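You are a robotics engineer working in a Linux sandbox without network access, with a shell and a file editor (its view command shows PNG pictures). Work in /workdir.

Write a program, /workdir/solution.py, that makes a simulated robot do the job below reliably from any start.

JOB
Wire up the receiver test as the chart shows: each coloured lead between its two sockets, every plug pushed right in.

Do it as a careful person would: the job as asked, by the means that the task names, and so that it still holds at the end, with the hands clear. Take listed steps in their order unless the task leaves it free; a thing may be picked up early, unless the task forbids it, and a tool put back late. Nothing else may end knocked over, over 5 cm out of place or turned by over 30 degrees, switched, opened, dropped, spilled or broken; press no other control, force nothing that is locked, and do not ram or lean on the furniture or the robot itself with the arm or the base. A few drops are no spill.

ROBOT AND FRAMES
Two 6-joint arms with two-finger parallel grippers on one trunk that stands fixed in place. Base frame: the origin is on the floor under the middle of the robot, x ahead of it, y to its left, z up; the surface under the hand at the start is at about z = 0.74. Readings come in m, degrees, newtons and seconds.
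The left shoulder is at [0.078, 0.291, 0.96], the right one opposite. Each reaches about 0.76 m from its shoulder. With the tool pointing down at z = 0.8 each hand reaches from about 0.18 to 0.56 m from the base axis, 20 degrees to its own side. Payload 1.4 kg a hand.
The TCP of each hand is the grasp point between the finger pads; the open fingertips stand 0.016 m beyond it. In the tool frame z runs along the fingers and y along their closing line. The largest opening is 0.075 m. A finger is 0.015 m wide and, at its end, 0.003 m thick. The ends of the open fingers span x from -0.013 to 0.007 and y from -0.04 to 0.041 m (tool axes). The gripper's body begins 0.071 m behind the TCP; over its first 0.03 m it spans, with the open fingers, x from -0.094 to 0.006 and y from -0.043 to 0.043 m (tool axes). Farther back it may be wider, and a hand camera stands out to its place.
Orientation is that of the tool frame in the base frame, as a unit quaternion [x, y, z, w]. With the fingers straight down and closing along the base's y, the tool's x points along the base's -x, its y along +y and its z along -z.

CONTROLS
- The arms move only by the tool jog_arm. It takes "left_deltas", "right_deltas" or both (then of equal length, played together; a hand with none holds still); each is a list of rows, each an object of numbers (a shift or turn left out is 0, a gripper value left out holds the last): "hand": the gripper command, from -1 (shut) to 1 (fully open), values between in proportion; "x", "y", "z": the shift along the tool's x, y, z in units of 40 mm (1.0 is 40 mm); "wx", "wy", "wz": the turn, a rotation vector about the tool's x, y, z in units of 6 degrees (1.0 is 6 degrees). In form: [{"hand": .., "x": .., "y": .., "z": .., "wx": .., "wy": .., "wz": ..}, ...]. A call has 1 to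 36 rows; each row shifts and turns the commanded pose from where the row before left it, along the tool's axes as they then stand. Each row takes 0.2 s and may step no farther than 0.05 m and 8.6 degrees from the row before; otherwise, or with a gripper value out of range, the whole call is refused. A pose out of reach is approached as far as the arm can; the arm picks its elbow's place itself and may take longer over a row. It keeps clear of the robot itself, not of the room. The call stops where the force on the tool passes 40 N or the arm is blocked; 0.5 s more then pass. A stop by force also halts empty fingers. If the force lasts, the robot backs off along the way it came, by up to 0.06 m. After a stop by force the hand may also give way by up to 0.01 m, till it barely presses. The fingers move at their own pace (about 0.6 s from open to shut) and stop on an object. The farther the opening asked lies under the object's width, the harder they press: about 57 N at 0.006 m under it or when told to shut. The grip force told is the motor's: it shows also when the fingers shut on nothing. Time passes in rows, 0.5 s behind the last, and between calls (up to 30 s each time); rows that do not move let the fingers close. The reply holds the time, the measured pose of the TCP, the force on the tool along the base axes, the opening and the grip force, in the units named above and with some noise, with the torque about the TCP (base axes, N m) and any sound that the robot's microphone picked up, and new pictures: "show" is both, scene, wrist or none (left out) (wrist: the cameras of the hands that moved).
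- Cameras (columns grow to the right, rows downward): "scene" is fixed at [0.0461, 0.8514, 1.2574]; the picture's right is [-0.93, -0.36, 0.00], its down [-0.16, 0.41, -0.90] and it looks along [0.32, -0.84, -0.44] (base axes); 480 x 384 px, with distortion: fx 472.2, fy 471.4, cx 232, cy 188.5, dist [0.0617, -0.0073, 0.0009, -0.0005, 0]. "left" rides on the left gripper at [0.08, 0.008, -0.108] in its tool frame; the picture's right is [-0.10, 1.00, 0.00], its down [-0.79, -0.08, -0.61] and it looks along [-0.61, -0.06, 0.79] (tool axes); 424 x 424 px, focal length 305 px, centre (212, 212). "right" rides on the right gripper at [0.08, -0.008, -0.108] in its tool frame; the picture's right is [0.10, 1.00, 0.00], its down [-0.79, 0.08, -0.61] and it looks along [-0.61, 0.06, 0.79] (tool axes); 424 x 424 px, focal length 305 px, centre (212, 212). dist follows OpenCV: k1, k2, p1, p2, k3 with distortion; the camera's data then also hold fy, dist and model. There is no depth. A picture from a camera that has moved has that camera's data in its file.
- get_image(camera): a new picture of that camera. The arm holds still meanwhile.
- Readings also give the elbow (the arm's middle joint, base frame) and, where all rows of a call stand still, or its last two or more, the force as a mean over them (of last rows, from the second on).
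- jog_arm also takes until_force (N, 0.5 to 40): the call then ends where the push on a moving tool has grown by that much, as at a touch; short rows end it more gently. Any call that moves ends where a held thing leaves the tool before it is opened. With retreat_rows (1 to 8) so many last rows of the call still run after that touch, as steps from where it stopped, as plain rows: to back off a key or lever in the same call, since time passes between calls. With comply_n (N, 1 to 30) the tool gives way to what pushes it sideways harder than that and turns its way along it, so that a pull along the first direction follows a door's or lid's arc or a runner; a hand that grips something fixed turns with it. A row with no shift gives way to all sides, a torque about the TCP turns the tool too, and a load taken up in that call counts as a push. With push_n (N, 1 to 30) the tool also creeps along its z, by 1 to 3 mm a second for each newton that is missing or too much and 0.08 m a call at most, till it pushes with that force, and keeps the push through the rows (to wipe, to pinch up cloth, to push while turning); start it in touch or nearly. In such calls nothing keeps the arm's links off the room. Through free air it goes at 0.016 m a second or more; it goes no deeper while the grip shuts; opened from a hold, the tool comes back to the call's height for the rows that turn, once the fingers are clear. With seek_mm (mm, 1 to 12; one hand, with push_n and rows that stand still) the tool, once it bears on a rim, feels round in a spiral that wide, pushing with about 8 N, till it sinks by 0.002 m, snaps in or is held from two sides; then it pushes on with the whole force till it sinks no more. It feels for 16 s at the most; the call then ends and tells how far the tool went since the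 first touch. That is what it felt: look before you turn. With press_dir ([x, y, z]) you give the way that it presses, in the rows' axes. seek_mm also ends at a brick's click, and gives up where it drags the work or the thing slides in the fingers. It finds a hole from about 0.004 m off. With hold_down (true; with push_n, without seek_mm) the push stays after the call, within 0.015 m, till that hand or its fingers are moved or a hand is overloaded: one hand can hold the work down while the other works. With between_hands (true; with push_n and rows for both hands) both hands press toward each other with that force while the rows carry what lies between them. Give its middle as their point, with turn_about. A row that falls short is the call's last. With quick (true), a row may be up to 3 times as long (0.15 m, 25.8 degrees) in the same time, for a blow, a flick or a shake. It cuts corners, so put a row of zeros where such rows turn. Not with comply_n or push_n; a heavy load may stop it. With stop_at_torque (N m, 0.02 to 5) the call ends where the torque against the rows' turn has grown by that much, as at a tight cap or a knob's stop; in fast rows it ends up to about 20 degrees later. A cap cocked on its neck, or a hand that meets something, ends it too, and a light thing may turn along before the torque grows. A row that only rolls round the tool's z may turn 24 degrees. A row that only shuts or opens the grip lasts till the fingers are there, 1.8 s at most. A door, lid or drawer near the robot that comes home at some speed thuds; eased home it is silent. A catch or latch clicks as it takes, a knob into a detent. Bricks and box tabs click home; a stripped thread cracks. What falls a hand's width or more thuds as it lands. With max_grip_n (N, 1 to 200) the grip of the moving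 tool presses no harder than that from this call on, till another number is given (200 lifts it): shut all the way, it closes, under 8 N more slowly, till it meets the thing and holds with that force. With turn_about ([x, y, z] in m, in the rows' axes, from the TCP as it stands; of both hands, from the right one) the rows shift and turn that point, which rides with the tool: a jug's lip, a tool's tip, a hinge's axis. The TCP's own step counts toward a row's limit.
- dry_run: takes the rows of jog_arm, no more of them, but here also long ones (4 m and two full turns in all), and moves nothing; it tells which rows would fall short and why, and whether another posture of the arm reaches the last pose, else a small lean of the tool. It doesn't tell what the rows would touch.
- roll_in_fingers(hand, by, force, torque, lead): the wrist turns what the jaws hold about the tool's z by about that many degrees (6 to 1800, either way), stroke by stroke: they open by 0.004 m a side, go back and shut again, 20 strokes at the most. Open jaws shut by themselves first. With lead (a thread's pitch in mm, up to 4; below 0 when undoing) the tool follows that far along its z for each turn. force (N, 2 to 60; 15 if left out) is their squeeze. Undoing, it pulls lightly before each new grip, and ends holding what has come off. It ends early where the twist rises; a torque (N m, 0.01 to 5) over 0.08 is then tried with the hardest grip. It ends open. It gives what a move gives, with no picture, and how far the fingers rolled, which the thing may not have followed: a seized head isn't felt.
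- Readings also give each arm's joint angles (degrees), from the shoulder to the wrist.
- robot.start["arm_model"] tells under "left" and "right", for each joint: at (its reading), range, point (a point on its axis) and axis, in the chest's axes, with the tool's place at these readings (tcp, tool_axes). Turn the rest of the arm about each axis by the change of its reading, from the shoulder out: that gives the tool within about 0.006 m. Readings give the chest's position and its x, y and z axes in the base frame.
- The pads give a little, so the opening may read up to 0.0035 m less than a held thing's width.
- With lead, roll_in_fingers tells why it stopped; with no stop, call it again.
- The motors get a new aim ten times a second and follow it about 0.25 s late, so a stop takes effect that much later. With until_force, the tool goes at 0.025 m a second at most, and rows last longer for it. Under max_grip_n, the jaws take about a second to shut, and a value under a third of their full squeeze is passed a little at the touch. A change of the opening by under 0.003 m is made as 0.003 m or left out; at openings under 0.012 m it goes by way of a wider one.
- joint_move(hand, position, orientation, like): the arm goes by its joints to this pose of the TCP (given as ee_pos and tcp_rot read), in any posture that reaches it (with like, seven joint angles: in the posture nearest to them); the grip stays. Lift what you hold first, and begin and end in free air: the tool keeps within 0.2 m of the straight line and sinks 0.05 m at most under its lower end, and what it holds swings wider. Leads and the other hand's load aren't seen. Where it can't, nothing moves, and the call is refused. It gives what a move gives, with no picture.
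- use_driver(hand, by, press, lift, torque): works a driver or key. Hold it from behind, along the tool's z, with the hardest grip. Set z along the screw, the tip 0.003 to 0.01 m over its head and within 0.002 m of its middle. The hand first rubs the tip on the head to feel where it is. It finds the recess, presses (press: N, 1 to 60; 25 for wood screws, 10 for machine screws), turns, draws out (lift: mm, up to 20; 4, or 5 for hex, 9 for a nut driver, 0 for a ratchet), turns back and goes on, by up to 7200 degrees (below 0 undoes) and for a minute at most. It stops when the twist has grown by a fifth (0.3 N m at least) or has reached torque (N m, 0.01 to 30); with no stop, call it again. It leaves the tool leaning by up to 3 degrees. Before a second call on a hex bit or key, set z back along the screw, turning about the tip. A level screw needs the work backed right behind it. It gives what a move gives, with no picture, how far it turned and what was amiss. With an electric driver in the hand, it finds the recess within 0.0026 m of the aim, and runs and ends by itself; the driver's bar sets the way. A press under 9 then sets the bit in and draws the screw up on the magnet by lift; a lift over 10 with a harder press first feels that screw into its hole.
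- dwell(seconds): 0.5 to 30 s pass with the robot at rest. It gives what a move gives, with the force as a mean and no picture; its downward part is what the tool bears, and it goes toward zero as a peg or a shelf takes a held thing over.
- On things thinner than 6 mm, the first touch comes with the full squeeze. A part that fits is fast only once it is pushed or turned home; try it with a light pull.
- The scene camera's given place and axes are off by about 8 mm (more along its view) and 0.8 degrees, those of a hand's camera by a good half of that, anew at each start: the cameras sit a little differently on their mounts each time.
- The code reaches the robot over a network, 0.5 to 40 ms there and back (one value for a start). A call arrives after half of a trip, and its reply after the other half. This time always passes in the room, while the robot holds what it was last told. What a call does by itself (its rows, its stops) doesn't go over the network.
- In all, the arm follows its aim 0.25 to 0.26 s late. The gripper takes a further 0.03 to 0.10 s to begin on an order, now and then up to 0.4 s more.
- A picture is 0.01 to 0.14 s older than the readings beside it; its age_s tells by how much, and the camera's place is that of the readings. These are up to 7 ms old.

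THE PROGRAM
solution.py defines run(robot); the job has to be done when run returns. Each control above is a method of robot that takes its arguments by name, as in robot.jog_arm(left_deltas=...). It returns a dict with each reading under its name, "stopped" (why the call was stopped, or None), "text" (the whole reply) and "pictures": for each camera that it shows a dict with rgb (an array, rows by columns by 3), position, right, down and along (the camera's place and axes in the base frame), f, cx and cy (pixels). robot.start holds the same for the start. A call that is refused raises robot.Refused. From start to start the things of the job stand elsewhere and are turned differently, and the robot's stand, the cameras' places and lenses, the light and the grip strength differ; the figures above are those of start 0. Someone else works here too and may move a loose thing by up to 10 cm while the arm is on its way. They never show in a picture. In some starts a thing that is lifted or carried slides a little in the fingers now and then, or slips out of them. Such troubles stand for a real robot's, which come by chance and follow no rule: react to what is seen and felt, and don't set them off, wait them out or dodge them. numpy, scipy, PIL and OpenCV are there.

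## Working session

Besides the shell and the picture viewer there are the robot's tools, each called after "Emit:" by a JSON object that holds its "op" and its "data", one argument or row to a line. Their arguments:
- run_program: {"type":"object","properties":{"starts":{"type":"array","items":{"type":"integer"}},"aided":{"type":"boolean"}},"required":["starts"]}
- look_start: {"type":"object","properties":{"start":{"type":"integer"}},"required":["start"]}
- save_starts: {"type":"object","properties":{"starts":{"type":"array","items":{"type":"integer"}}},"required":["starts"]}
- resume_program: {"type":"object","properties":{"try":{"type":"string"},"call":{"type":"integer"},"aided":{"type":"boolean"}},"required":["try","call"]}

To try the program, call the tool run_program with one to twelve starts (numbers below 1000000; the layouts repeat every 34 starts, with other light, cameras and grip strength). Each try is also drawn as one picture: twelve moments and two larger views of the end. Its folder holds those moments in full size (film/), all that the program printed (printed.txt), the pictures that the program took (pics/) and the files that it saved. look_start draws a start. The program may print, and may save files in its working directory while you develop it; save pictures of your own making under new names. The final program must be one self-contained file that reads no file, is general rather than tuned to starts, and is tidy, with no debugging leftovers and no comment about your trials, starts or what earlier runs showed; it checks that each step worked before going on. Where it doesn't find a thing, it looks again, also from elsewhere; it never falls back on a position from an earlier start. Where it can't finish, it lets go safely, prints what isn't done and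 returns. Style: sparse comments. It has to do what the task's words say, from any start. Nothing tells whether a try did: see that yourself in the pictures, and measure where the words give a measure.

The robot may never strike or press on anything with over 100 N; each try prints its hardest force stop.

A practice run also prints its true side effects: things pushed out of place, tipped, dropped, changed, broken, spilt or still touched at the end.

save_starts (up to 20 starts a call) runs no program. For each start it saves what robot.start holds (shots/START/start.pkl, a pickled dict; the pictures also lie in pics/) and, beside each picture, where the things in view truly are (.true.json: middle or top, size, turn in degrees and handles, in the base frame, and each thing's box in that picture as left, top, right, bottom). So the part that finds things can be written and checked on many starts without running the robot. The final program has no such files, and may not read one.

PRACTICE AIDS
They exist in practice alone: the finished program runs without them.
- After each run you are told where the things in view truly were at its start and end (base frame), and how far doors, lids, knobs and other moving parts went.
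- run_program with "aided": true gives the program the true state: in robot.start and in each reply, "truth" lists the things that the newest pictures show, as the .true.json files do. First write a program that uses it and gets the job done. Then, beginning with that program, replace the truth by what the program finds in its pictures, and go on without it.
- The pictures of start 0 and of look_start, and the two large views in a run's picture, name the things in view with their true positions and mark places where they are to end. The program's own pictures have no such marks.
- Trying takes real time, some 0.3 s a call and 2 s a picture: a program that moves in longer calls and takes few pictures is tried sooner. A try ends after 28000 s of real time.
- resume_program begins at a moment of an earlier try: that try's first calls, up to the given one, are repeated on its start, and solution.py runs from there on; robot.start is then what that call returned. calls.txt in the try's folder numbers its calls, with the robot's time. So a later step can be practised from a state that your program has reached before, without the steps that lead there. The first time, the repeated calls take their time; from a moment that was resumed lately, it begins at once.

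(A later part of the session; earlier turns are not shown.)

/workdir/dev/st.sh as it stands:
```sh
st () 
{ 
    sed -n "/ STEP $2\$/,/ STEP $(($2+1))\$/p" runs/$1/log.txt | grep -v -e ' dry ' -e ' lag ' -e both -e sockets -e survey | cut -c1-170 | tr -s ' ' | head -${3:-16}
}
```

Emit:
{"op": "run_program", "data": {
  "starts": [147,140,109,124,132,117,112,129]
}}

```text
start 147: the program ran to its end; ended at 495 s after 368 calls; force stops 0; side effects: none; picture: runs/029_start147/film.png
truly, at the start (base frame, m): red test lead middle [0.235, 0.236, 0.753]; red banana plug middle [0.322, 0.266, 0.756], turned -89.0 degrees; red banana plug middle [0.323, 0.208, 0.756], turned -89.0 degrees; black test lead middle [0.239, 0.016, 0.753]; black banana plug middle [0.326, 0.046, 0.756], turned -89.0 degrees; black banana plug middle [0.327, -0.012, 0.756], turned -89.0 degrees; yellow test lead middle [0.237, 0.126, 0.753]; yellow banana plug middle [0.324, 0.156, 0.756], turned -89.0 degrees; yellow banana plug middle [0.325, 0.098, 0.756], turned -89.0 degrees; green test lead middle [0.243, -0.204, 0.753]; green banana plug middle [0.33, -0.174, 0.756], turned -89.0 degrees; green banana plug middle [0.331, -0.232, 0.756], turned -89.0 degrees; blue test lead middle [0.241, -0.094, 0.753]; blue banana plug middle [0.328, -0.064, 0.756], turned -89.0 degrees; blue banana plug middle [0.329, -0.122, 0.756], turned -89.0 degrees; white test lead middle [0.244, -0.314, 0.753]
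truly, at the end (base frame, m): red test lead middle [0.304, 0.129, 0.799]; red banana plug middle [0.377, 0.067, 0.802], turned -89.0 degrees; red banana plug middle [0.375, 0.195, 0.802], turned -88.0 degrees; black test lead middle [0.291, 0.129, 0.786]; black banana plug middle [0.376, 0.155, 0.802], turned -89.0 degrees; black banana plug middle [0.376, 0.107, 0.802], turned -89.0 degrees; yellow test lead middle [0.304, -0.021, 0.789]; yellow banana plug middle [0.379, -0.06, 0.802], turned -89.0 degrees; yellow banana plug middle [0.378, 0.027, 0.802], turned -89.0 degrees; green test lead middle [0.304, -0.055, 0.793]; green banana plug middle [0.38, -0.1, 0.802], turned -89.0 degrees; green banana plug middle [0.378, -0.013, 0.802], turned -89.0 degrees; blue test lead middle [0.301, -0.206, 0.788]; blue banana plug middle [0.381, -0.141, 0.802], turned -89.0 degrees; blue banana plug middle [0.383, -0.268, 0.802], turned -89.0 degrees; white test lead middle [0.296, -0.206, 0.789]
12 of 12 plugs are pushed home.

start 140: the program ran to its end; ended at 473 s after 351 calls; force stops 1, the hardest at 40 N; side effects: none; picture: runs/029_start140/film.png
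truly, at the start (base frame, m): red test lead middle [0.236, 0.353, 0.753]; red banana plug middle [0.324, 0.383, 0.756], turned -89.0 degrees; red banana plug middle [0.324, 0.325, 0.756], turned -89.0 degrees; black test lead middle [0.239, 0.133, 0.753]; black banana plug middle [0.326, 0.163, 0.756], turned -89.0 degrees; black banana plug middle [0.327, 0.105, 0.756], turned -89.0 degrees; yellow test lead middle [0.238, 0.243, 0.753]; yellow banana plug middle [0.325, 0.273, 0.756], turned -89.0 degrees; yellow banana plug middle [0.326, 0.215, 0.756], turned -89.0 degrees; green test lead middle [0.242, -0.087, 0.753]; green banana plug middle [0.329, -0.057, 0.756], turned -89.0 degrees; green banana plug middle [0.33, -0.115, 0.756], turned -89.0 degrees; blue test lead middle [0.24, 0.023, 0.753]; blue banana plug middle [0.328, 0.053, 0.756], turned -89.0 degrees; blue banana plug middle [0.328, -0.005, 0.756], turned -89.0 degrees; white test lead middle [0.243, -0.197, 0.753]
truly, at the end (base frame, m): red test lead middle [0.304, 0.246, 0.799]; red banana plug middle [0.378, 0.184, 0.802], turned -90.0 degrees; red banana plug middle [0.376, 0.312, 0.802], turned -89.0 degrees; black test lead middle [0.292, 0.246, 0.786]; black banana plug middle [0.377, 0.272, 0.802], turned -89.0 degrees; black banana plug middle [0.377, 0.224, 0.802], turned -89.0 degrees; yellow test lead middle [0.305, 0.096, 0.788]; yellow banana plug middle [0.38, 0.056, 0.802], turned -90.0 degrees; yellow banana plug middle [0.378, 0.144, 0.802], turned -89.0 degrees; green test lead middle [0.304, 0.062, 0.791]; green banana plug middle [0.38, 0.016, 0.802], turned -90.0 degrees; green banana plug middle [0.379, 0.104, 0.802], turned -89.0 degrees; blue test lead middle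 [0.299, -0.089, 0.792]; blue banana plug middle [0.38, -0.024, 0.802], turned -90.0 degrees; blue banana plug middle [0.382, -0.152, 0.802], turned -90.0 degrees; white test lead middle [0.298, -0.091, 0.78]
12 of 12 plugs are pushed home.

start 109: the program ran to its end; ended at 456 s after 322 calls; force stops 0; side effects: none; picture: runs/029_start109/film.png
truly, at the start (base frame, m): red test lead middle [0.254, 0.157, 0.753]; red banana plug middle [0.342, 0.185, 0.756], turned -91.0 degrees; red banana plug middle [0.341, 0.127, 0.756], turned -91.0 degrees; black test lead middle [0.249, -0.063, 0.753]; black banana plug middle [0.338, -0.035, 0.756], turned -91.0 degrees; black banana plug middle [0.336, -0.093, 0.756], turned -91.0 degrees; yellow test lead middle [0.252, 0.047, 0.753]; yellow banana plug middle [0.34, 0.075, 0.756], turned -91.0 degrees; yellow banana plug middle [0.339, 0.017, 0.756], turned -91.0 degrees; green test lead middle [0.245, -0.283, 0.753]; green banana plug middle [0.333, -0.255, 0.756], turned -91.0 degrees; green banana plug middle [0.332, -0.313, 0.756], turned -91.0 degrees; blue test lead middle [0.247, -0.173, 0.753]; blue banana plug middle [0.335, -0.145, 0.756], turned -91.0 degrees; blue banana plug middle [0.334, -0.203, 0.756], turned -91.0 degrees; white test lead middle [0.243, -0.393, 0.753]
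truly, at the end (base frame, m): red test lead middle [0.318, 0.048, 0.799]; red banana plug middle [0.39, -0.016, 0.802], turned -92.0 degrees; red banana plug middle [0.392, 0.111, 0.802], turned -91.0 degrees; black test lead middle [0.306, 0.049, 0.786]; black banana plug middle [0.392, 0.071, 0.802], turned -91.0 degrees; black banana plug middle [0.391, 0.023, 0.802], turned -91.0 degrees; yellow test lead middle [0.314, -0.102, 0.789]; yellow banana plug middle [0.387, -0.144, 0.802], turned -91.0 degrees; yellow banana plug middle [0.389, -0.057, 0.802], turned -91.0 degrees; green test lead middle [0.312, -0.136, 0.792]; green banana plug middle [0.386, -0.184, 0.802], turned -92.0 degrees; green banana plug middle [0.388, -0.097, 0.802], turned -91.0 degrees; blue test lead middle [0.302, -0.287, 0.792]; blue banana plug middle [0.386, -0.225, 0.802], turned -91.0 degrees; blue banana plug middle [0.383, -0.352, 0.802], turned -91.0 degrees; white test lead middle [0.3, -0.287, 0.784]
12 of 12 plugs are pushed home.

start 124: the program ran to its end; ended at 506 s after 419 calls; force stops 0; side effects: none; picture: runs/029_start124/film.png
truly, at the start (base frame, m): red test lead middle [0.243, 0.25, 0.753]; red banana plug middle [0.33, 0.28, 0.756], turned -89.0 degrees; red banana plug middle [0.331, 0.222, 0.756], turned -89.0 degrees; black test lead middle [0.246, 0.03, 0.753]; black banana plug middle [0.333, 0.06, 0.756], turned -89.0 degrees; black banana plug middle [0.333, 0.002, 0.756], turned -89.0 degrees; yellow test lead middle [0.244, 0.14, 0.753]; yellow banana plug middle [0.331, 0.17, 0.756], turned -89.0 degrees; yellow banana plug middle [0.332, 0.112, 0.756], turned -89.0 degrees; green test lead middle [0.248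, -0.19, 0.753]; green banana plug middle [0.335, -0.16, 0.756], turned -89.0 degrees; green banana plug middle [0.336, -0.218, 0.756], turned -89.0 degrees; blue test lead middle [0.247, -0.08, 0.753]; blue banana plug middle [0.334, -0.05, 0.756], turned -89.0 degrees; blue banana plug middle [0.335, -0.108, 0.756], turned -89.0 degrees; white test lead middle [0.25, -0.3, 0.753]
truly, at the end (base frame, m): red test lead middle [0.309, 0.144, 0.791]; red banana plug middle [0.384, 0.081, 0.802], turned -90.0 degrees; red banana plug middle [0.383, 0.209, 0.802], turned -89.0 degrees; black test lead middle [0.3, 0.128, 0.79]; black banana plug middle [0.383, 0.169, 0.802], turned -89.0 degrees; black banana plug middle [0.384, 0.121, 0.802], turned -89.0 degrees; yellow test lead middle [0.311, -0.007, 0.789]; yellow banana plug middle [0.386, -0.047, 0.802], turned -90.0 degrees; yellow banana plug middle [0.385, 0.041, 0.802], turned -89.0 degrees; green test lead middle [0.311, -0.041, 0.791]; green banana plug middle [0.386, -0.087, 0.802], turned -90.0 degrees; green banana plug middle [0.385, 0.001, 0.802], turned -89.0 degrees; blue test lead middle [0.306, -0.192, 0.792]; blue banana plug middle [0.387, -0.127, 0.802], turned -89.0 degrees; blue banana plug middle [0.389, -0.255, 0.802], turned -89.0 degrees; white test lead middle [0.306, -0.194, 0.779]
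12 of 12 plugs are pushed home.

start 132: the program ran to its end; ended at 407 s after 299 calls; force stops 0; side effects: none; picture: runs/029_start132/film.png
truly, at the start (base frame, m): red test lead middle [0.27, 0.268, 0.753]; red banana plug middle [0.358, 0.296, 0.756], turned -91.0 degrees; red banana plug middle [0.357, 0.238, 0.756], turned -91.0 degrees; black test lead middle [0.266, 0.048, 0.753]; black banana plug middle [0.354, 0.076, 0.756], turned -91.0 degrees; black banana plug middle [0.353, 0.018, 0.756], turned -91.0 degrees; yellow test lead middle [0.268, 0.158, 0.753]; yellow banana plug middle [0.356, 0.186, 0.756], turned -91.0 degrees; yellow banana plug middle [0.355, 0.128, 0.756], turned -91.0 degrees; green test lead middle [0.263, -0.172, 0.753]; green banana plug middle [0.351, -0.144, 0.756], turned -91.0 degrees; green banana plug middle [0.35, -0.202, 0.756], turned -91.0 degrees; blue test lead middle [0.264, -0.062, 0.753]; blue banana plug middle [0.352, -0.034, 0.756], turned -91.0 degrees; blue banana plug middle [0.351, -0.092, 0.756], turned -91.0 degrees; white test lead middle [0.261, -0.282, 0.753]
truly, at the end (base frame, m): red test lead middle [0.334, 0.159, 0.799]; red banana plug middle [0.407, 0.095, 0.802], turned -91.0 degrees; red banana plug middle [0.409, 0.223, 0.802], turned -90.0 degrees; black test lead middle [0.322, 0.16, 0.786]; black banana plug middle [0.408, 0.183, 0.802], turned -91.0 degrees; black banana plug middle [0.407, 0.135, 0.802], turned -91.0 degrees; yellow test lead middle [0.331, 0.009, 0.789]; yellow banana plug middle [0.405, -0.033, 0.802], turned -91.0 degrees; yellow banana plug middle [0.406, 0.055, 0.802], turned -91.0 degrees; green test lead middle [0.329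, -0.025, 0.792]; green banana plug middle [0.404, -0.073, 0.802], turned -91.0 degrees; green banana plug middle [0.405, 0.015, 0.802], turned -91.0 degrees; blue test lead middle [0.321, -0.176, 0.79]; blue banana plug middle [0.403, -0.113, 0.802], turned -91.0 degrees; blue banana plug middle [0.401, -0.241, 0.802], turned -91.0 degrees; white test lead middle [0.316, -0.176, 0.79]
12 of 12 plugs are pushed home.

start 117: the program ran to its end; ended at 424 s after 308 calls; force stops 0; side effects: none; picture: runs/029_start117/film.png
truly, at the start (base frame, m): red test lead middle [0.333, 0.256, 0.753]; red banana plug middle [0.423, 0.278, 0.756], turned -94.0 degrees; red banana plug middle [0.418, 0.221, 0.756], turned -94.0 degrees; black test lead middle [0.318, 0.036, 0.753]; black banana plug middle [0.407, 0.059, 0.756], turned -94.0 degrees; black banana plug middle [0.403, 0.001, 0.756], turned -94.0 degrees; yellow test lead middle [0.325, 0.146, 0.753]; yellow banana plug middle [0.415, 0.169, 0.756], turned -94.0 degrees; yellow banana plug middle [0.411, 0.111, 0.756], turned -94.0 degrees; green test lead middle [0.302, -0.183, 0.753]; green banana plug middle [0.391, -0.16, 0.756], turned -94.0 degrees; green banana plug middle [0.387, -0.218, 0.756], turned -94.0 degrees; blue test lead middle [0.31, -0.073, 0.753]; blue banana plug middle [0.399, -0.051, 0.756], turned -94.0 degrees; blue banana plug middle [0.395, -0.109, 0.756], turned -94.0 degrees; white test lead middle [0.294, -0.293, 0.753]
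truly, at the end (base frame, m): red test lead middle [0.392, 0.144, 0.799]; red banana plug middle [0.46, 0.075, 0.802], turned -95.0 degrees; red banana plug middle [0.469, 0.203, 0.802], turned -94.0 degrees; black test lead middle [0.38, 0.145, 0.786]; black banana plug middle [0.466, 0.163, 0.802], turned -94.0 degrees; black banana plug middle [0.463, 0.115, 0.802], turned -94.0 degrees; yellow test lead middle [0.38, -0.007, 0.789]; yellow banana plug middle [0.451, -0.053, 0.802], turned -94.0 degrees; yellow banana plug middle [0.457, 0.035, 0.802], turned -94.0 degrees; green test lead middle [0.376, -0.04, 0.792]; green banana plug middle [0.448, -0.092, 0.802], turned -95.0 degrees; green banana plug middle [0.454, -0.005, 0.802], turned -94.0 degrees; blue test lead middle [0.36, -0.191, 0.789]; blue banana plug middle [0.445, -0.133, 0.802], turned -94.0 degrees; blue banana plug middle [0.436, -0.26, 0.802], turned -94.0 degrees; white test lead middle [0.355, -0.19, 0.79]
12 of 12 plugs are pushed home.

start 112: the program ran to its end; ended at 414 s after 269 calls; force stops 0; side effects: none; picture: runs/029_start112/film.png
truly, at the start (base frame, m): red test lead middle [0.341, 0.213, 0.753]; red banana plug middle [0.429, 0.242, 0.756], turned -90.0 degrees; red banana plug middle [0.429, 0.184, 0.756], turned -90.0 degrees; black test lead middle [0.34, -0.007, 0.753]; black banana plug middle [0.428, 0.022, 0.756], turned -90.0 degrees; black banana plug middle [0.427, -0.036, 0.756], turned -90.0 degrees; yellow test lead middle [0.341, 0.103, 0.753]; yellow banana plug middle [0.428, 0.132, 0.756], turned -90.0 degrees; yellow banana plug middle [0.428, 0.074, 0.756], turned -90.0 degrees; green test lead middle [0.339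, -0.227, 0.753]; green banana plug middle [0.426, -0.198, 0.756], turned -90.0 degrees; green banana plug middle [0.426, -0.256, 0.756], turned -90.0 degrees; blue test lead middle [0.339, -0.117, 0.753]; blue banana plug middle [0.427, -0.088, 0.756], turned -90.0 degrees; blue banana plug middle [0.427, -0.146, 0.756], turned -90.0 degrees; white test lead middle [0.338, -0.337, 0.753]
truly, at the end (base frame, m): red test lead middle [0.407, 0.105, 0.799]; red banana plug middle [0.48, 0.042, 0.802], turned -91.0 degrees; red banana plug middle [0.481, 0.169, 0.802], turned -90.0 degrees; black test lead middle [0.395, 0.105, 0.786]; black banana plug middle [0.481, 0.129, 0.802], turned -90.0 degrees; black banana plug middle [0.48, 0.082, 0.802], turned -90.0 degrees; yellow test lead middle [0.406, -0.045, 0.788]; yellow banana plug middle [0.48, -0.086, 0.802], turned -91.0 degrees; yellow banana plug middle [0.48, 0.002, 0.802], turned -90.0 degrees; green test lead middle [0.405, -0.078, 0.788]; green banana plug middle [0.479, -0.126, 0.802], turned -91.0 degrees; green banana plug middle [0.48, -0.038, 0.802], turned -90.0 degrees; blue test lead middle [0.396, -0.23, 0.793]; blue banana plug middle [0.479, -0.167, 0.802], turned -90.0 degrees; blue banana plug middle [0.478, -0.294, 0.802], turned -90.0 degrees; white test lead middle [0.392, -0.229, 0.79]
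12 of 12 plugs are pushed home.

start 129: the program ran to its end; ended at 407 s after 272 calls; force stops 0; side effects: none; picture: runs/029_start129/film.png
truly, at the start (base frame, m): red test lead middle [0.323, 0.304, 0.753]; red banana plug middle [0.412, 0.328, 0.756], turned -93.0 degrees; red banana plug middle [0.409, 0.27, 0.756], turned -93.0 degrees; black test lead middle [0.311, 0.084, 0.753]; black banana plug middle [0.4, 0.108, 0.756], turned -93.0 degrees; black banana plug middle [0.397, 0.051, 0.756], turned -93.0 degrees; yellow test lead middle [0.317, 0.194, 0.753]; yellow banana plug middle [0.406, 0.218, 0.756], turned -93.0 degrees; yellow banana plug middle [0.403, 0.16, 0.756], turned -93.0 degrees; green test lead middle [0.299, -0.135, 0.753]; green banana plug middle [0.388, -0.111, 0.756], turned -93.0 degrees; green banana plug middle [0.385, -0.169, 0.756], turned -93.0 degrees; blue test lead middle [0.305, -0.025, 0.753]; blue banana plug middle [0.394, -0.001, 0.756], turned -93.0 degrees; blue banana plug middle [0.391, -0.059, 0.756], turned -93.0 degrees; white test lead middle [0.293, -0.245, 0.753]
truly, at the end (base frame, m): red test lead middle [0.382, 0.198, 0.8]; red banana plug middle [0.453, 0.126, 0.802], turned -93.0 degrees; red banana plug middle [0.46, 0.253, 0.802], turned -93.0 degrees; black test lead middle [0.371, 0.188, 0.787]; black banana plug middle [0.458, 0.213, 0.802], turned -93.0 degrees; black banana plug middle [0.456, 0.165, 0.802], turned -93.0 degrees; yellow test lead middle [0.374, 0.042, 0.788]; yellow banana plug middle [0.446, -0.002, 0.802], turned -94.0 degrees; yellow banana plug middle [0.451, 0.085, 0.802], turned -93.0 degrees; green test lead middle [0.372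, 0.009, 0.79]; green banana plug middle [0.444, -0.042, 0.802], turned -94.0 degrees; green banana plug middle [0.449, 0.045, 0.802], turned -93.0 degrees; blue test lead middle [0.356, -0.142, 0.791]; blue banana plug middle [0.442, -0.082, 0.802], turned -93.0 degrees; blue banana plug middle [0.434, -0.21, 0.802], turned -93.0 degrees; white test lead middle [0.351, -0.141, 0.792]
12 of 12 plugs are pushed home.
```

```bash
cd /workdir; cp -r src /tmp/src029; dev/sm.sh '029_*' 1 | grep -v -e base -e END | cut -c1-230; grep -h ' push ' runs/029_*/log.txt | awk '{print $4,$5}' | sort | uniq -c;  grep -h ' push ' runs/029_*/log.txt | awk '{print $6,$7}' | sort -n | sed -n '1p;25p;50p;75p;90p;$p'
```

```text
== 029_start109
19@278 SETBACK no arm reaches the blue plug s1
21@321
== 029_start112
10@144 SEAT black -57 96 -30 2 L p38 g(0,0) t-3 t5 P t10 P snap s6
12@175 SEAT white -58 -294 -49 10 R p38 nofix#93 g(-1,-1) t2 P t9 P STOPPED stopped in row 19 (right hand): the arm was blocked; the commanded pose is  snap s4
18@268
== 029_start117
17@254 SETBACK no arm reaches the blue plug s1
19@307
== 029_start124
21@325 SEAT blue -42 -113 36 8 R p38 g(4,1) SETBACK the fingers did not close well on the blue plug s1
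22@339 SETBACK no arm reaches the blue plug s1
23@361 SETBACK no arm reaches the blue plug s1
24@381 SETBACK no arm reaches the blue plug s1
26@418
== 029_start129
15@219 SEAT blue -44 -113 6 11 R p38 g(0,0) t-1 t0 t0 t4 P snap s1
18@271
== 029_start132
17@249 SETBACK no arm reaches the blue plug s1
19@298
== 029_start140
1@6 SHIFT black -63 84 0 -40 112 0 L p30 STOPPED stopped in row 1 (left hand): the force on the tool passed its limit at 40  g(-1,-1) SETBACK the black plug slipped out s12
17@250 SEAT red -37 246 7 0 L p38 g(1,2) HELD[0.0, 2.1]None t8 P snap s3
21@310 SETBACK no arm reaches the blue plug s1
23@350
== 029_start147
2@23 SHIFT black -61 30 -19 -39 88 0 L p38 g(2,0) STOPPED stopped in row 5 (left hand): the held thing left the tool; the commanded p SETBACK stopped in row 5 (left hand): the held thing left the tool; the commanded p s11 s12
19@288 SEAT red -61 303 23 3 L p30 nofix#141 nofix#142 g(0,-1) t-2 t0 t1 t5 P snap s2
21@320 SETBACK no arm reaches the blue plug s1
22@334 SETBACK no arm reaches the blue plug s1
24@367
     96 20.5 1.0
      2 22 1.4
0.121 26.6
0.138 30.2
0.154 32.4
0.17 33.9
0.177 34.9
0.19 37.3
```

```bash
cd /workdir; . dev/st.sh; dev/sm.sh '029_start1[124][47]' | grep -e == -e 'blue' | grep -v -e '^[1-5]@' | cut -c1-150; st 029_start140 1 22 | cut -c1-250; st 029_start147 2 22 | cut -c1-250
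```

```text
== 029_start117
15@223 SEAT blue -42 -112 7 11 R p38 g(0,-1) t7 P snap s1
16@237 SHIFT blue -54 -98 41 -62 -98 0 R p38 g(1,1) s1
17@254 SETBACK no arm reaches the blue plug s1
18@288 SEAT blue -54 -112 38 8 R p38 g(-2,-2) t1 t6 P snap s0 s0 s0
== 029_start124
18@279 SEAT blue -41 -109 9 11 R p38 g(0,0) t5 P snap s1
19@293 SHIFT blue -47 -96 40 -50 -96 0 R p38 nofix#145 g(0,0) s1
20@310 SHIFT blue -54 -102 39 -50 -102 0 R p30 g(-1,-2) s1
21@325 SEAT blue -42 -113 36 8 R p38 g(4,1) SETBACK the fingers did not close well on the blue plug s1
22@339 SETBACK no arm reaches the blue plug s1
23@361 SETBACK no arm reaches the blue plug s1
24@381 SETBACK no arm reaches the blue plug s1
25@401 SEAT blue -47 -109 37 8 R p38 g(-1,-1) t4 P snap s0 s0 s0
== 029_start147
20@305 SEAT blue -41 -114 5 11 R p38 g(-1,-1) t-1 t4 P snap s1
21@320 SETBACK no arm reaches the blue plug s1
22@334 SETBACK no arm reaches the blue plug s1
23@348 SEAT blue -38 -100 36 8 R p38 g(0,-1) t-1 t6 P snap s0 s0 s0
 6 14.2 STEP 1
 10 14.2 SHIFT black [-63. 84.] 0 [-40. 112.] 0 left p30
 11 16.0 move left [-67. 84. 71.] off [-2.4 -0.8 -2.1] None
 11 16.0 look left True [-4. 3.5 1. ] [ 0.1 0.6 -0. ] #9
 11 16.0 recheck [-0.8 -0.3 -0. ]
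 11 16.0 plug [-63.2 84. 6.5] [-0. 0. -0.4] [0.73 0.93 0.2 ] [ 0. -0.3 -0.7]
 12 17.0 move left [-67. 84. 37.] off [-0.1 0.4 -1. ] None
 12 17.0 look left True [ 0.6 -0.9 1.3] [-0.2 -0. -0.1] #10
 12 17.0 plug [-63.2 84. 6.5] [-0. -0. -1.1] [0.63 0.92 0.3 ] [ 0. -0.1 -0. ]
 13 18.0 move left [-67. 84. 20.] off [-1.2 0.5 -0.6] None
 14 19.1 STOPPED stopped in row 1 (left hand): the force on the tool passed its limit at 40 N (the readings are from after the stop); the commanded pose is now the mea
 14 19.1 look left True [ 0.4 0.5 -0.2] [ 0.1 -0.3 0.2] #11
 14 19.1 gripped 0.011 14, 14 [-1.1 0. -0.7]
 15 21.3 move left [-44. 112. 41.] off [-0.7 0.5 -0.4] None
 15 21.3 RESYNC left [-0.1 0.1 -0.4 0.4 -0.2 0.1]
 15 21.3 SETBACK the black plug slipped out
 18 24.2 move left [-45. 112. 105.] off [1.2 0.5 0.6] None
 19 26.2 look left True [ 3. -2.4 -2. ] [ 0.1 -0.3 -0. ] #12
 19 26.2 look right True [ 2. -1.1 -0.3] [ 0.4 -0.2 -0.3] #13
 20 29.9 STEP 2
 23 35.2 STEP 2
 27 35.2 SHIFT black [-61. 30.] -19 [-39. 88.] 0 left p38
 28 37.9 move left [-61. 30. 71.] off [-0.3 -1.5 2. ] None
 28 37.9 look left True [-2.7 2.7 -1.7] [ 0.3 0.6 -0.2] #19
 28 37.9 recheck [-0.9 -0.4 -0. ]
 28 37.9 plug [-60.9 29.5 6.5] [ -0. 0. -19.1] [0.68 0.92 0.13] [ 0. -0.4 -0.7]
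 29 38.9 move left [-61. 29. 37.] off [-2. 1.7 -1.5] None
 29 38.9 look left True [ 0.5 -0.2 0.2] [-0. -0.1 0.1] #20
 29 38.9 plug [-60.9 29.6 6.4] [ -0. 0. -18.6] [0.63 0.9 0.29] [ 0. 0.2 -0.2]
 30 39.9 move left [-61. 30. 20.] off [ 0.2 -0.1 -0.3] None
 31 40.8 look left True [ 0.2 0.5 -0.2] [-0. -0.1 -0. ] #21
 31 40.8 gripped 0.0108 14, 14 [1.5 0. 0.2]
 32 42.5 STOPPED stopped in row 5 (left hand): the held thing left the tool; the commanded pose is now the measured one
 32 42.5 move left [-39. 88. 41.] off [-10.4 -31.3 46.8] stopped in row 5 (left hand): the held thing left the tool; the commanded pose is now the measured one
 32 42.5 SETBACK stopped in row 5 (left hand): the held thing left the tool; the commanded pose is now the measured one
 35 45.4 move left [-49. 57. 137.] off [-0.2 0.1 -2. ] None
 35 45.4 RESYNC left [ 0. -0.5 0.4 -0.4 0.2 0.1]
 36 47.0 look left True [ 0.4 -2.1 0.7] [-0.1 -0.4 0. ] #22
 36 47.0 look right True [-0.7 -1.7 -0.2] [-0.2 -0.1 -0.1] #23
 37 49.9 look left True [ 1.6 -1.2 1. ] [-0.1 -0.1 0.1] #24
 37 49.9 look right True [0.8 1.7 0.1] [0.2 0.1 0.2] #25
 38 54.1 STEP 3
```

```bash
cd /workdir && wc -l src/*.py build.py dev/trace.py && cat build.py && cat src/j_job.py
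```

```text
   91 src/a_geo.py
   88 src/b_view.py
  131 src/c_panel.py
  150 src/d_plug.py
   34 src/e_chart.py
   30 src/f_kin.py
  204 src/g_arm.py
  218 src/h_hand.py
  316 src/j_job.py
    8 build.py
   76 dev/trace.py
 1346 total
import sys, glob, re, os
s=''.join(open(f).read() for f in sorted(glob.glob('/workdir/src/[a-y]_*.py')))
if sys.argv[1]=='final':
    s=''.join(l for l in s.splitlines(True) if not l.lstrip().startswith('trace('))
else:
    res=repr(open(sys.argv[2],'rb').read()) if len(sys.argv)>2 else 'None'
    s+='\nMAX_STEPS = %s\nRESUME = %s\n'%(sys.argv[1],res)+'DROPS = %s\nWEAK = %s\n'%(os.environ.get('DROPS',0),os.environ.get('WEAK',0))+open('/workdir/dev/trace.py').read()
compile(s,'solution.py','exec'); open('/workdir/solution.py','w').write(s)


Plug = namedtuple('Plug', 'colour T')
INSERTING = (grip(38, -0.0085), grip(34, -0.0075), grip(30, -0.0085))
OUTLOOKS = ((-0.11, 0.155, 0.16, 0), (-0.12, 0.23, 0.17, 0), (-0.1, 0.1, 0.15, 5), (-0.16, 0.2, 0.18, 0))
SHIFTING = [grip(pitch, tip) for pitch in (38, 30, 20, 10, 0, -12) for tip in (-0.004, 0.003, -0.009, 0.009)]


class Bench:
    def __init__(self, robot):
        self.arms = [Arm(robot, 'left'), Arm(robot, 'right')]
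        self.wiring, self.loose, self.seated = {}, [], {}
        self.home, self.pushes, self.tries, self.moves = set(), Counter(), Counter(), Counter()

    def park(self):
        move_both({arm: [inv(arm.board) @ hand_pose([0.29, 0.31 * arm.sign, 0.95], 20)] for arm in self.arms})

    def find_board(self):
        move_both({arm: [raised(arm.read, 0.98)] for arm in self.arms})
        given, found = {}, {}
        for y, z, pitch in ((0.13, 0.94, 37), (0.2, 0.99, 30), (0.11, 0.92, 46), (0.25, 0.95, 38)):
            move_both({arm: [hand_pose([0.31, y * arm.sign, z], pitch)] for arm in self.arms}, look=True)
            for arm in self.arms:
                view = arm.picture()
                board = search_board(view)
                camera, given[arm] = view.T, inv(arm.read) @ view.T
                if arm.mount is None:
                    arm.mount = find_mount([view], given[arm])
                if board is not None and arm.mount is not None:
                    found[arm] = inv(board) @ camera @ inv(arm.mount), arm.q
                trace('search', arm.side, board is not None, arm.mount is not None, view=view)
            if len(found) == 2 and all(np.array_equal(q, arm.q) for arm, (_, q) in found.items()):
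                break
        else:
            raise Setback('the instruments were not found')
        boards = [arm.read @ inv(tool) for arm, (tool, _) in found.items()]
        x, y, _ = np.mean(boards, 0)[:3, 3]
        for arm, (tool, _) in found.items():
            arm.board = pose([x, y, MAT_HEIGHT], turn('z', np.mean([heading(board) for board in boards])))
            arm.learn(tool)
        move_both({arm: [inv(arm.board) @ hand_pose([0.235, 0.16 * arm.sign, 0.95], -16)] for arm in self.arms}, look=True)
        for arm in self.arms:
            arm.find_base()

    def read_chart(self):
        """Looks at the chart from several places until two readings agree."""
        readings = []
        for y, yaw, pitch in itertools.product((0.1, 0.14), (0, -14, 14), (64, 70)):
            move_both({arm: [hand_pose([-0.05, y * arm.sign, 0.21], pitch, yaw)] for arm in self.arms}, look=True)
            for arm in self.arms:
                view = arm.picture()
                wiring = chart_wiring(view)
                trace('chart', arm.side, wiring, view=view)
                if wiring and wiring in readings:
                    self.wiring = wiring
                    return
                readings.append(wiring)
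        raise Setback('the chart could not be read')

    def open_sockets(self, colour):
        return [socket for socket in self.wiring[colour] if socket not in self.seated]

    def lead_of(self, socket):
        return next(colour for colour, sockets in self.wiring.items() if socket in sockets)

    def plugs(self, colour):
        return [plug for plug in self.loose if plug.colour == colour]

    def check_sockets(self, view, evidence):
        for colour, sockets in self.wiring.items():
            for socket in sockets:
                if view.fixed and view.sees(view.project(SOCKETS[socket] - [[0, 0, 0], [0.04, 0, 0]]), 10).all():
                    evidence.setdefault(socket, []).append(plug_in_socket(view, colour, socket))
        for socket, sightings in evidence.items():
            fit, _ = max(sightings, key=lambda sighting: sighting[0].sure)
            if fit.sure > SURELY_IN:
                self.seated[socket] = fit.T
            else:
                self.seated.pop(socket, None)

    def find_loose(self, views):
        """Notes the plugs on the mat; tells whether all are accounted for beyond doubt."""
        sightings = []
        for view in views:
            for T in self.seated.values():
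                draw_plug(view.hidden, view, T, grown=0.002)
            for colour in filter(self.open_sockets, self.wiring):
                sightings += [(sure - abs(T[1, 3] - view.T[1, 3]) - 0.5 * (not view.fixed), Plug(colour, T))
                              for sure, T in lying_plugs(view, colour)]
        self.loose, doubts = [], False
        for sure, plug in sorted(sightings, key=lambda s: -s[0]):
            known = self.plugs(plug.colour)
            if (sure > 2.9 and len(known) < len(self.open_sockets(plug.colour))
                    and not any(same_plug(plug.T, other.T) for other in known)):
                self.loose.append(plug)
                doubts = sure < 3.4
        trace('survey', doubts, *['%s %.0f,%.0f,%.0f' % (p.colour[:3], *p.T[:2, 3] * 1000, heading(p.T)) for p in sorted(self.loose, key=lambda p: -p.T[1, 3])])
        return len(self.loose) + len(self.seated) == 12 and not doubts

    def survey(self):
        """Looks at the sockets and the mat, from more places if plugs are missing."""
        views, evidence = [], {}
        for x, y, z, pitch in OUTLOOKS:
            move_both({arm: [hand_pose([x, y * arm.sign, z], pitch)] for arm in self.arms}, look=True)
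            for arm in self.arms:
                view = arm.look()
                self.check_sockets(view, evidence)
                views.append(view)
            trace('sockets', *['%d:%.2f/%.1f' % (k, e[-1][0].sure, e[-1][1] * 1000) for k, e in sorted(evidence.items())])
            if self.find_loose(views) and (self.loose or len(evidence) == 12):
                break
        self.home -= {socket for socket, sightings in evidence.items()
                      if all(fit.sure <= SURELY_IN or proud > 0.0055 for fit, proud in sightings)}
        self.park()

    def obstacles(self, plug):
        """Points on the other plugs and the near part of their cords."""
        body = itertools.product(np.linspace(PLUG_REAR, PLUG_FRONT, 8), (-PLUG_HALF, PLUG_HALF), (-0.003, PLUG_HALF))
        cord = itertools.product(np.arange(-0.06, PLUG_REAR, 0.004), (-0.003, 0.003), [0.002])
        points, others = [*body, *cord], [other.T for other in self.loose] + list(self.seated.values())
        return np.vstack([place(T, points) for T in others if T is not plug.T] + [np.ones(3)])

    def order(self):
        """The middle leads go first, and inner ones before those that span them."""
        ends = {colour: SOCKET_Y[list(sockets)] for colour, sockets in self.wiring.items()}
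        return sorted(ends, key=lambda colour: abs(ends[colour].sum()) + np.ptp(ends[colour]) - 0.01 * ends[colour].sum())

    def shade(self, y, colours):
        """How far a plug at y would lie under the cords of these leads, once they are plugged in."""
        spans = [SOCKET_Y[list(self.wiring[colour])] for colour in colours]
        return sum(np.maximum(0, np.minimum(y - span.min(), span.max() - y) + ELBOW_ROOM) for span in spans)

    def crowding(self, y, colour):
        return sum(np.maximum(0, ELBOW_ROOM - np.abs(y - plug.T[1, 3])) for plug in self.loose if plug.colour != colour)

    def stubborn(self, plug):
        """Every few tries, a plug is tried with the other arm and without regard for room."""
        return self.tries[plug.colour] % 4 == 2

    def arms_for(self, plug, y):
        middle = (plug.T[1, 3] + y) / 2
        return sorted(self.arms, key=lambda arm: -arm.sign * (middle + arm.board[1, 3]), reverse=self.stubborn(plug))

    def can_pick(self, arm, plug, goal):
        roomy = self.stubborn(plug) or finger_room(goal, self.obstacles(plug)).min() > PLUG_HALF - 0.001
        return roomy and clears_boxes(goal) and arm.reaches([raised(goal, TRAVEL_Z), shifted(goal, [-0.003, 0, -0.002])])

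    def way_in(self, plug, T, socket):
        """An arm and a grip that take a plug from T into the socket, or None."""
        for hold, arm in itertools.product(INSERTING, self.arms_for(plug, SOCKET_Y[socket])):
            goals = [pose(SOCKETS[socket] + d) @ hold for d in ([TOUCHING - 0.004, 0, 0.03], [HOME + 0.005, 0, 0])]
            if self.can_pick(arm, plug, T @ hold) and arm.reaches(goals, PUSH_FORCE + 2):
                return arm, hold
        return None

    def shift(self, plug, spot):
        """Lays a plug at another spot of the mat; tells whether an arm could reach both."""
        for hold, arm in itertools.product(SHIFTING, self.arms_for(plug, spot[1, 3])):
            rests = [shifted(spot, [0, 0, 0.0004 * tilt]) @ pose([0, 0, 0], turn('y', -tilt)) @ hold for tilt in (0, 8, 16)]
            rest = next(filter(clears_boxes, rests), rests[0])
            if self.can_pick(arm, plug, plug.T @ hold) and self.can_pick(arm, plug, rest):
                trace('SHIFT', plug.colour, np.round(plug.T[:2, 3] * 1000), round(heading(plug.T)), np.round(spot[:2, 3] * 1000), round(heading(spot)), arm.side, 'p%.0f' % np.degrees(np.arcsin(hold[0, 2])))
                self.handle(arm, plug, hold, lay, rest)
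                return True
        return False

    def spots(self, plug, y, socket):
        """Free spots at y from which a plug can be taken to its socket; beside another plug it is best set ahead."""
        others = [other for other in self.loose if other is not plug]
        close = any(0.01 < abs(other.T[1, 3] - y) < 0.03 and other.colour != plug.colour for other in others)
        straight = [(x, 0) for x in ((-0.04, -0.062) if close else (-0.062, -0.05, -0.039))]
        for x, yaw in straight + [(-0.036, 28), (-0.036, -28)]:
            spot = pose([x, y, REST_Z], turn('z', yaw))
            free = all(apart(spot, other.T) > 0.015 for other in others)
            if free and self.way_in(plug, shifted(spot, [-0.005, 0, 0]), socket):
                yield spot

    def lanes(self, plug, socket):
        y = np.clip(plug.T[1, 3], SOCKET_Y[socket] - 0.1, SOCKET_Y[socket] + 0.1)
        return y + np.sign(SOCKET_Y[socket] - y) * np.array([0, 0.012, -0.012, 0.028, -0.028, 0.05])

    def make_room(self, colour):
        """Moves a plug of this lead from under where the earlier leads will hang; tells whether it did."""
        plugs, order = sorted(self.plugs(colour), key=lambda plug: plug.T[1, 3]), self.order()
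        earlier = order[:order.index(colour)]
        self.moves[colour] += 1
        now = np.array([plug.T[1, 3] for plug in plugs])
        ys = np.r_[now, np.arange(-0.32, 0.321, 0.002)]
        pairs = np.stack(np.meshgrid(ys, ys), -1).reshape(-1, 2)
        width = pairs[:, 1] - pairs[:, 0]
        pinch = np.c_[self.shade(pairs, earlier), self.crowding(pairs, colour), np.clip(width, ELBOW_ROOM, 0.12) - width]
        pair = pairs[((pinch ** 2).sum(1) / 0.0006 + (np.abs(pairs - now) + 0.05 * (pairs != now)).sum(1)).argmin()]
        k = int(pair[1] > now[1] or pair[0] == now[0])
        socket = self.wiring[colour][1 - k]
        return pair[k] != now[k] and any(self.shift(plugs[k], spot) for spot in self.spots(plugs[k], pair[k], socket))

    def next_plug(self, colour):
        plugs, sockets = sorted(self.plugs(colour), key=lambda plug: -plug.T[1, 3]), self.open_sockets(colour)
        if len(plugs) < 2:
            return plugs[0], min(sockets, key=lambda socket: abs(SOCKET_Y[socket] - plugs[0].T[1, 3]))

        def strain(k, j):
            pull = (SOCKET_Y[sockets[j]] - plugs[1 - k].T[1, 3]) * (1 - 2 * k)
            return max(0, pull - 0.1) + 0.05 * (k != j) + (pull < 0.025)

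        k, j = min(itertools.product((0, 1), (0, 1)), key=lambda kj: strain(*kj))
        return plugs[k], sockets[j]

    def handle(self, arm, plug, hold, action, goal):
        """Picks a loose plug and lays or seats it; if that fails, it is laid back."""
        pick(arm, plug, hold, self.obstacles(plug))
        try:
            return action(arm, plug.colour, goal)
        except Setback:
            if arm.holding:
                lay(arm, plug.colour, shifted(plug.T @ hold, [0, 0, 0.003]))
            raise

    def leave_in(self, arm, socket, snapped):
        self.seated[socket] = pose(SOCKETS[socket] + [HOME, 0, 0])
        if snapped:
            self.home.add(socket)
        let_go(arm, look=not snapped)
        if not snapped:
            view = arm.look()
            fit, proud = plug_in_socket(view, self.lead_of(socket), socket)
            self.seated[socket] = fit.T
            if self.pushes[socket] > 1 and fit.sure > SURELY_IN and proud < 0.002:
                self.home.add(socket)
            trace('inspect', socket, np.round([proud * 1000, fit.sure], 2), draw=(view, fit.T))

    def push_again(self, socket):
        plug = Plug(self.lead_of(socket), self.seated[socket])
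        self.pushes[socket] += 1
        arm, hold = self.way_in(plug, plug.T, socket) or (self.arms_for(plug, SOCKET_Y[socket])[0], INSERTING[0])
        trace('AGAIN', socket, arm.side)
        pick(arm, plug, hold, self.obstacles(plug))
        self.leave_in(arm, socket, push_home(arm, plug.colour, socket, *pin_tip(arm, plug.colour, socket))[0])

    def bring_in(self, colour):
        """Seats a plug of this lead, or first lays it where it can be taken for that."""
        plug, socket = self.next_plug(colour)
        way = self.tries[colour] % 4 < 3 and self.way_in(plug, plug.T, socket)
        if way:
            arm, hold = way
            trace('SEAT', plug.colour, np.round(plug.T[:2, 3] * 1000), round(heading(plug.T)), socket, arm.side, 'p%.0f' % np.degrees(np.arcsin(hold[0, 2])))
            self.leave_in(arm, socket, self.handle(arm, plug, hold, seat, socket))
            self.tries = Counter({colour: -1})
        elif not any(self.shift(plug, spot) for y in self.lanes(plug, socket) for spot in self.spots(plug, y, socket)):
            raise Setback('no arm reaches the %s plug' % colour)

    def prepare(self, colour, later):
        """Clears the mat under where this lead will hang; tells whether a plug was moved."""
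        for other in later:
            under = [self.shade(plug.T[1, 3], [colour]) > 0.008 for plug in self.plugs(other)]
            if len(under) == 2 and any(under) and self.moves[other] < 4 and self.make_room(other):
                return True
        return False

    def step(self):
        """Does the next thing; tells whether there was one."""
        for socket in self.seated:
            if socket not in self.home and self.pushes[socket] < 6:
                self.push_again(socket)
                return True
        todo = [colour for colour in self.order() if self.plugs(colour) and self.tries[colour] < 10]
        if not todo:
            return False
        colour, *later = todo
        if len(self.open_sockets(colour)) < 2 or not self.prepare(colour, later):
            try:
                self.bring_in(colour)
            finally:
                self.tries[colour] += 1
        return True

    def recover(self):
        """Lets go and lifts any hand that is still down."""
        for arm in self.arms:
            for last in (False, False, True):
                try:
                    if arm.tool()[2, 3] < TRAVEL_Z - 0.01 or arm.holding:
                        let_go(arm)
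                except Setback:
                    if last:
                        raise

    def work(self):
        self.find_board()
        self.read_chart()
        idle = 0
        for _ in range(100):
            self.survey()
            trace('STEP', bench=self)
            if len(self.home) == 12:
                return
            try:
                idle = 0 if self.step() else idle + 1
            except Setback as setback:
                trace('SETBACK', setback)
                self.recover()
            if idle > 2:
                return


def run(robot):
    bench = Bench(robot)
    try:
        bench.work()
    except Setback as setback:
        print('Stopped: %s.' % setback)
    bench.park()
    for socket in sorted(set(range(12)) - bench.home):
        print('Not done: socket %d from the left has %s.'
              % (socket + 1, 'a plug that may not be right in' if socket in bench.seated else 'no plug'))
    print('%d of 12 plugs are pushed home.' % len(bench.home))
```

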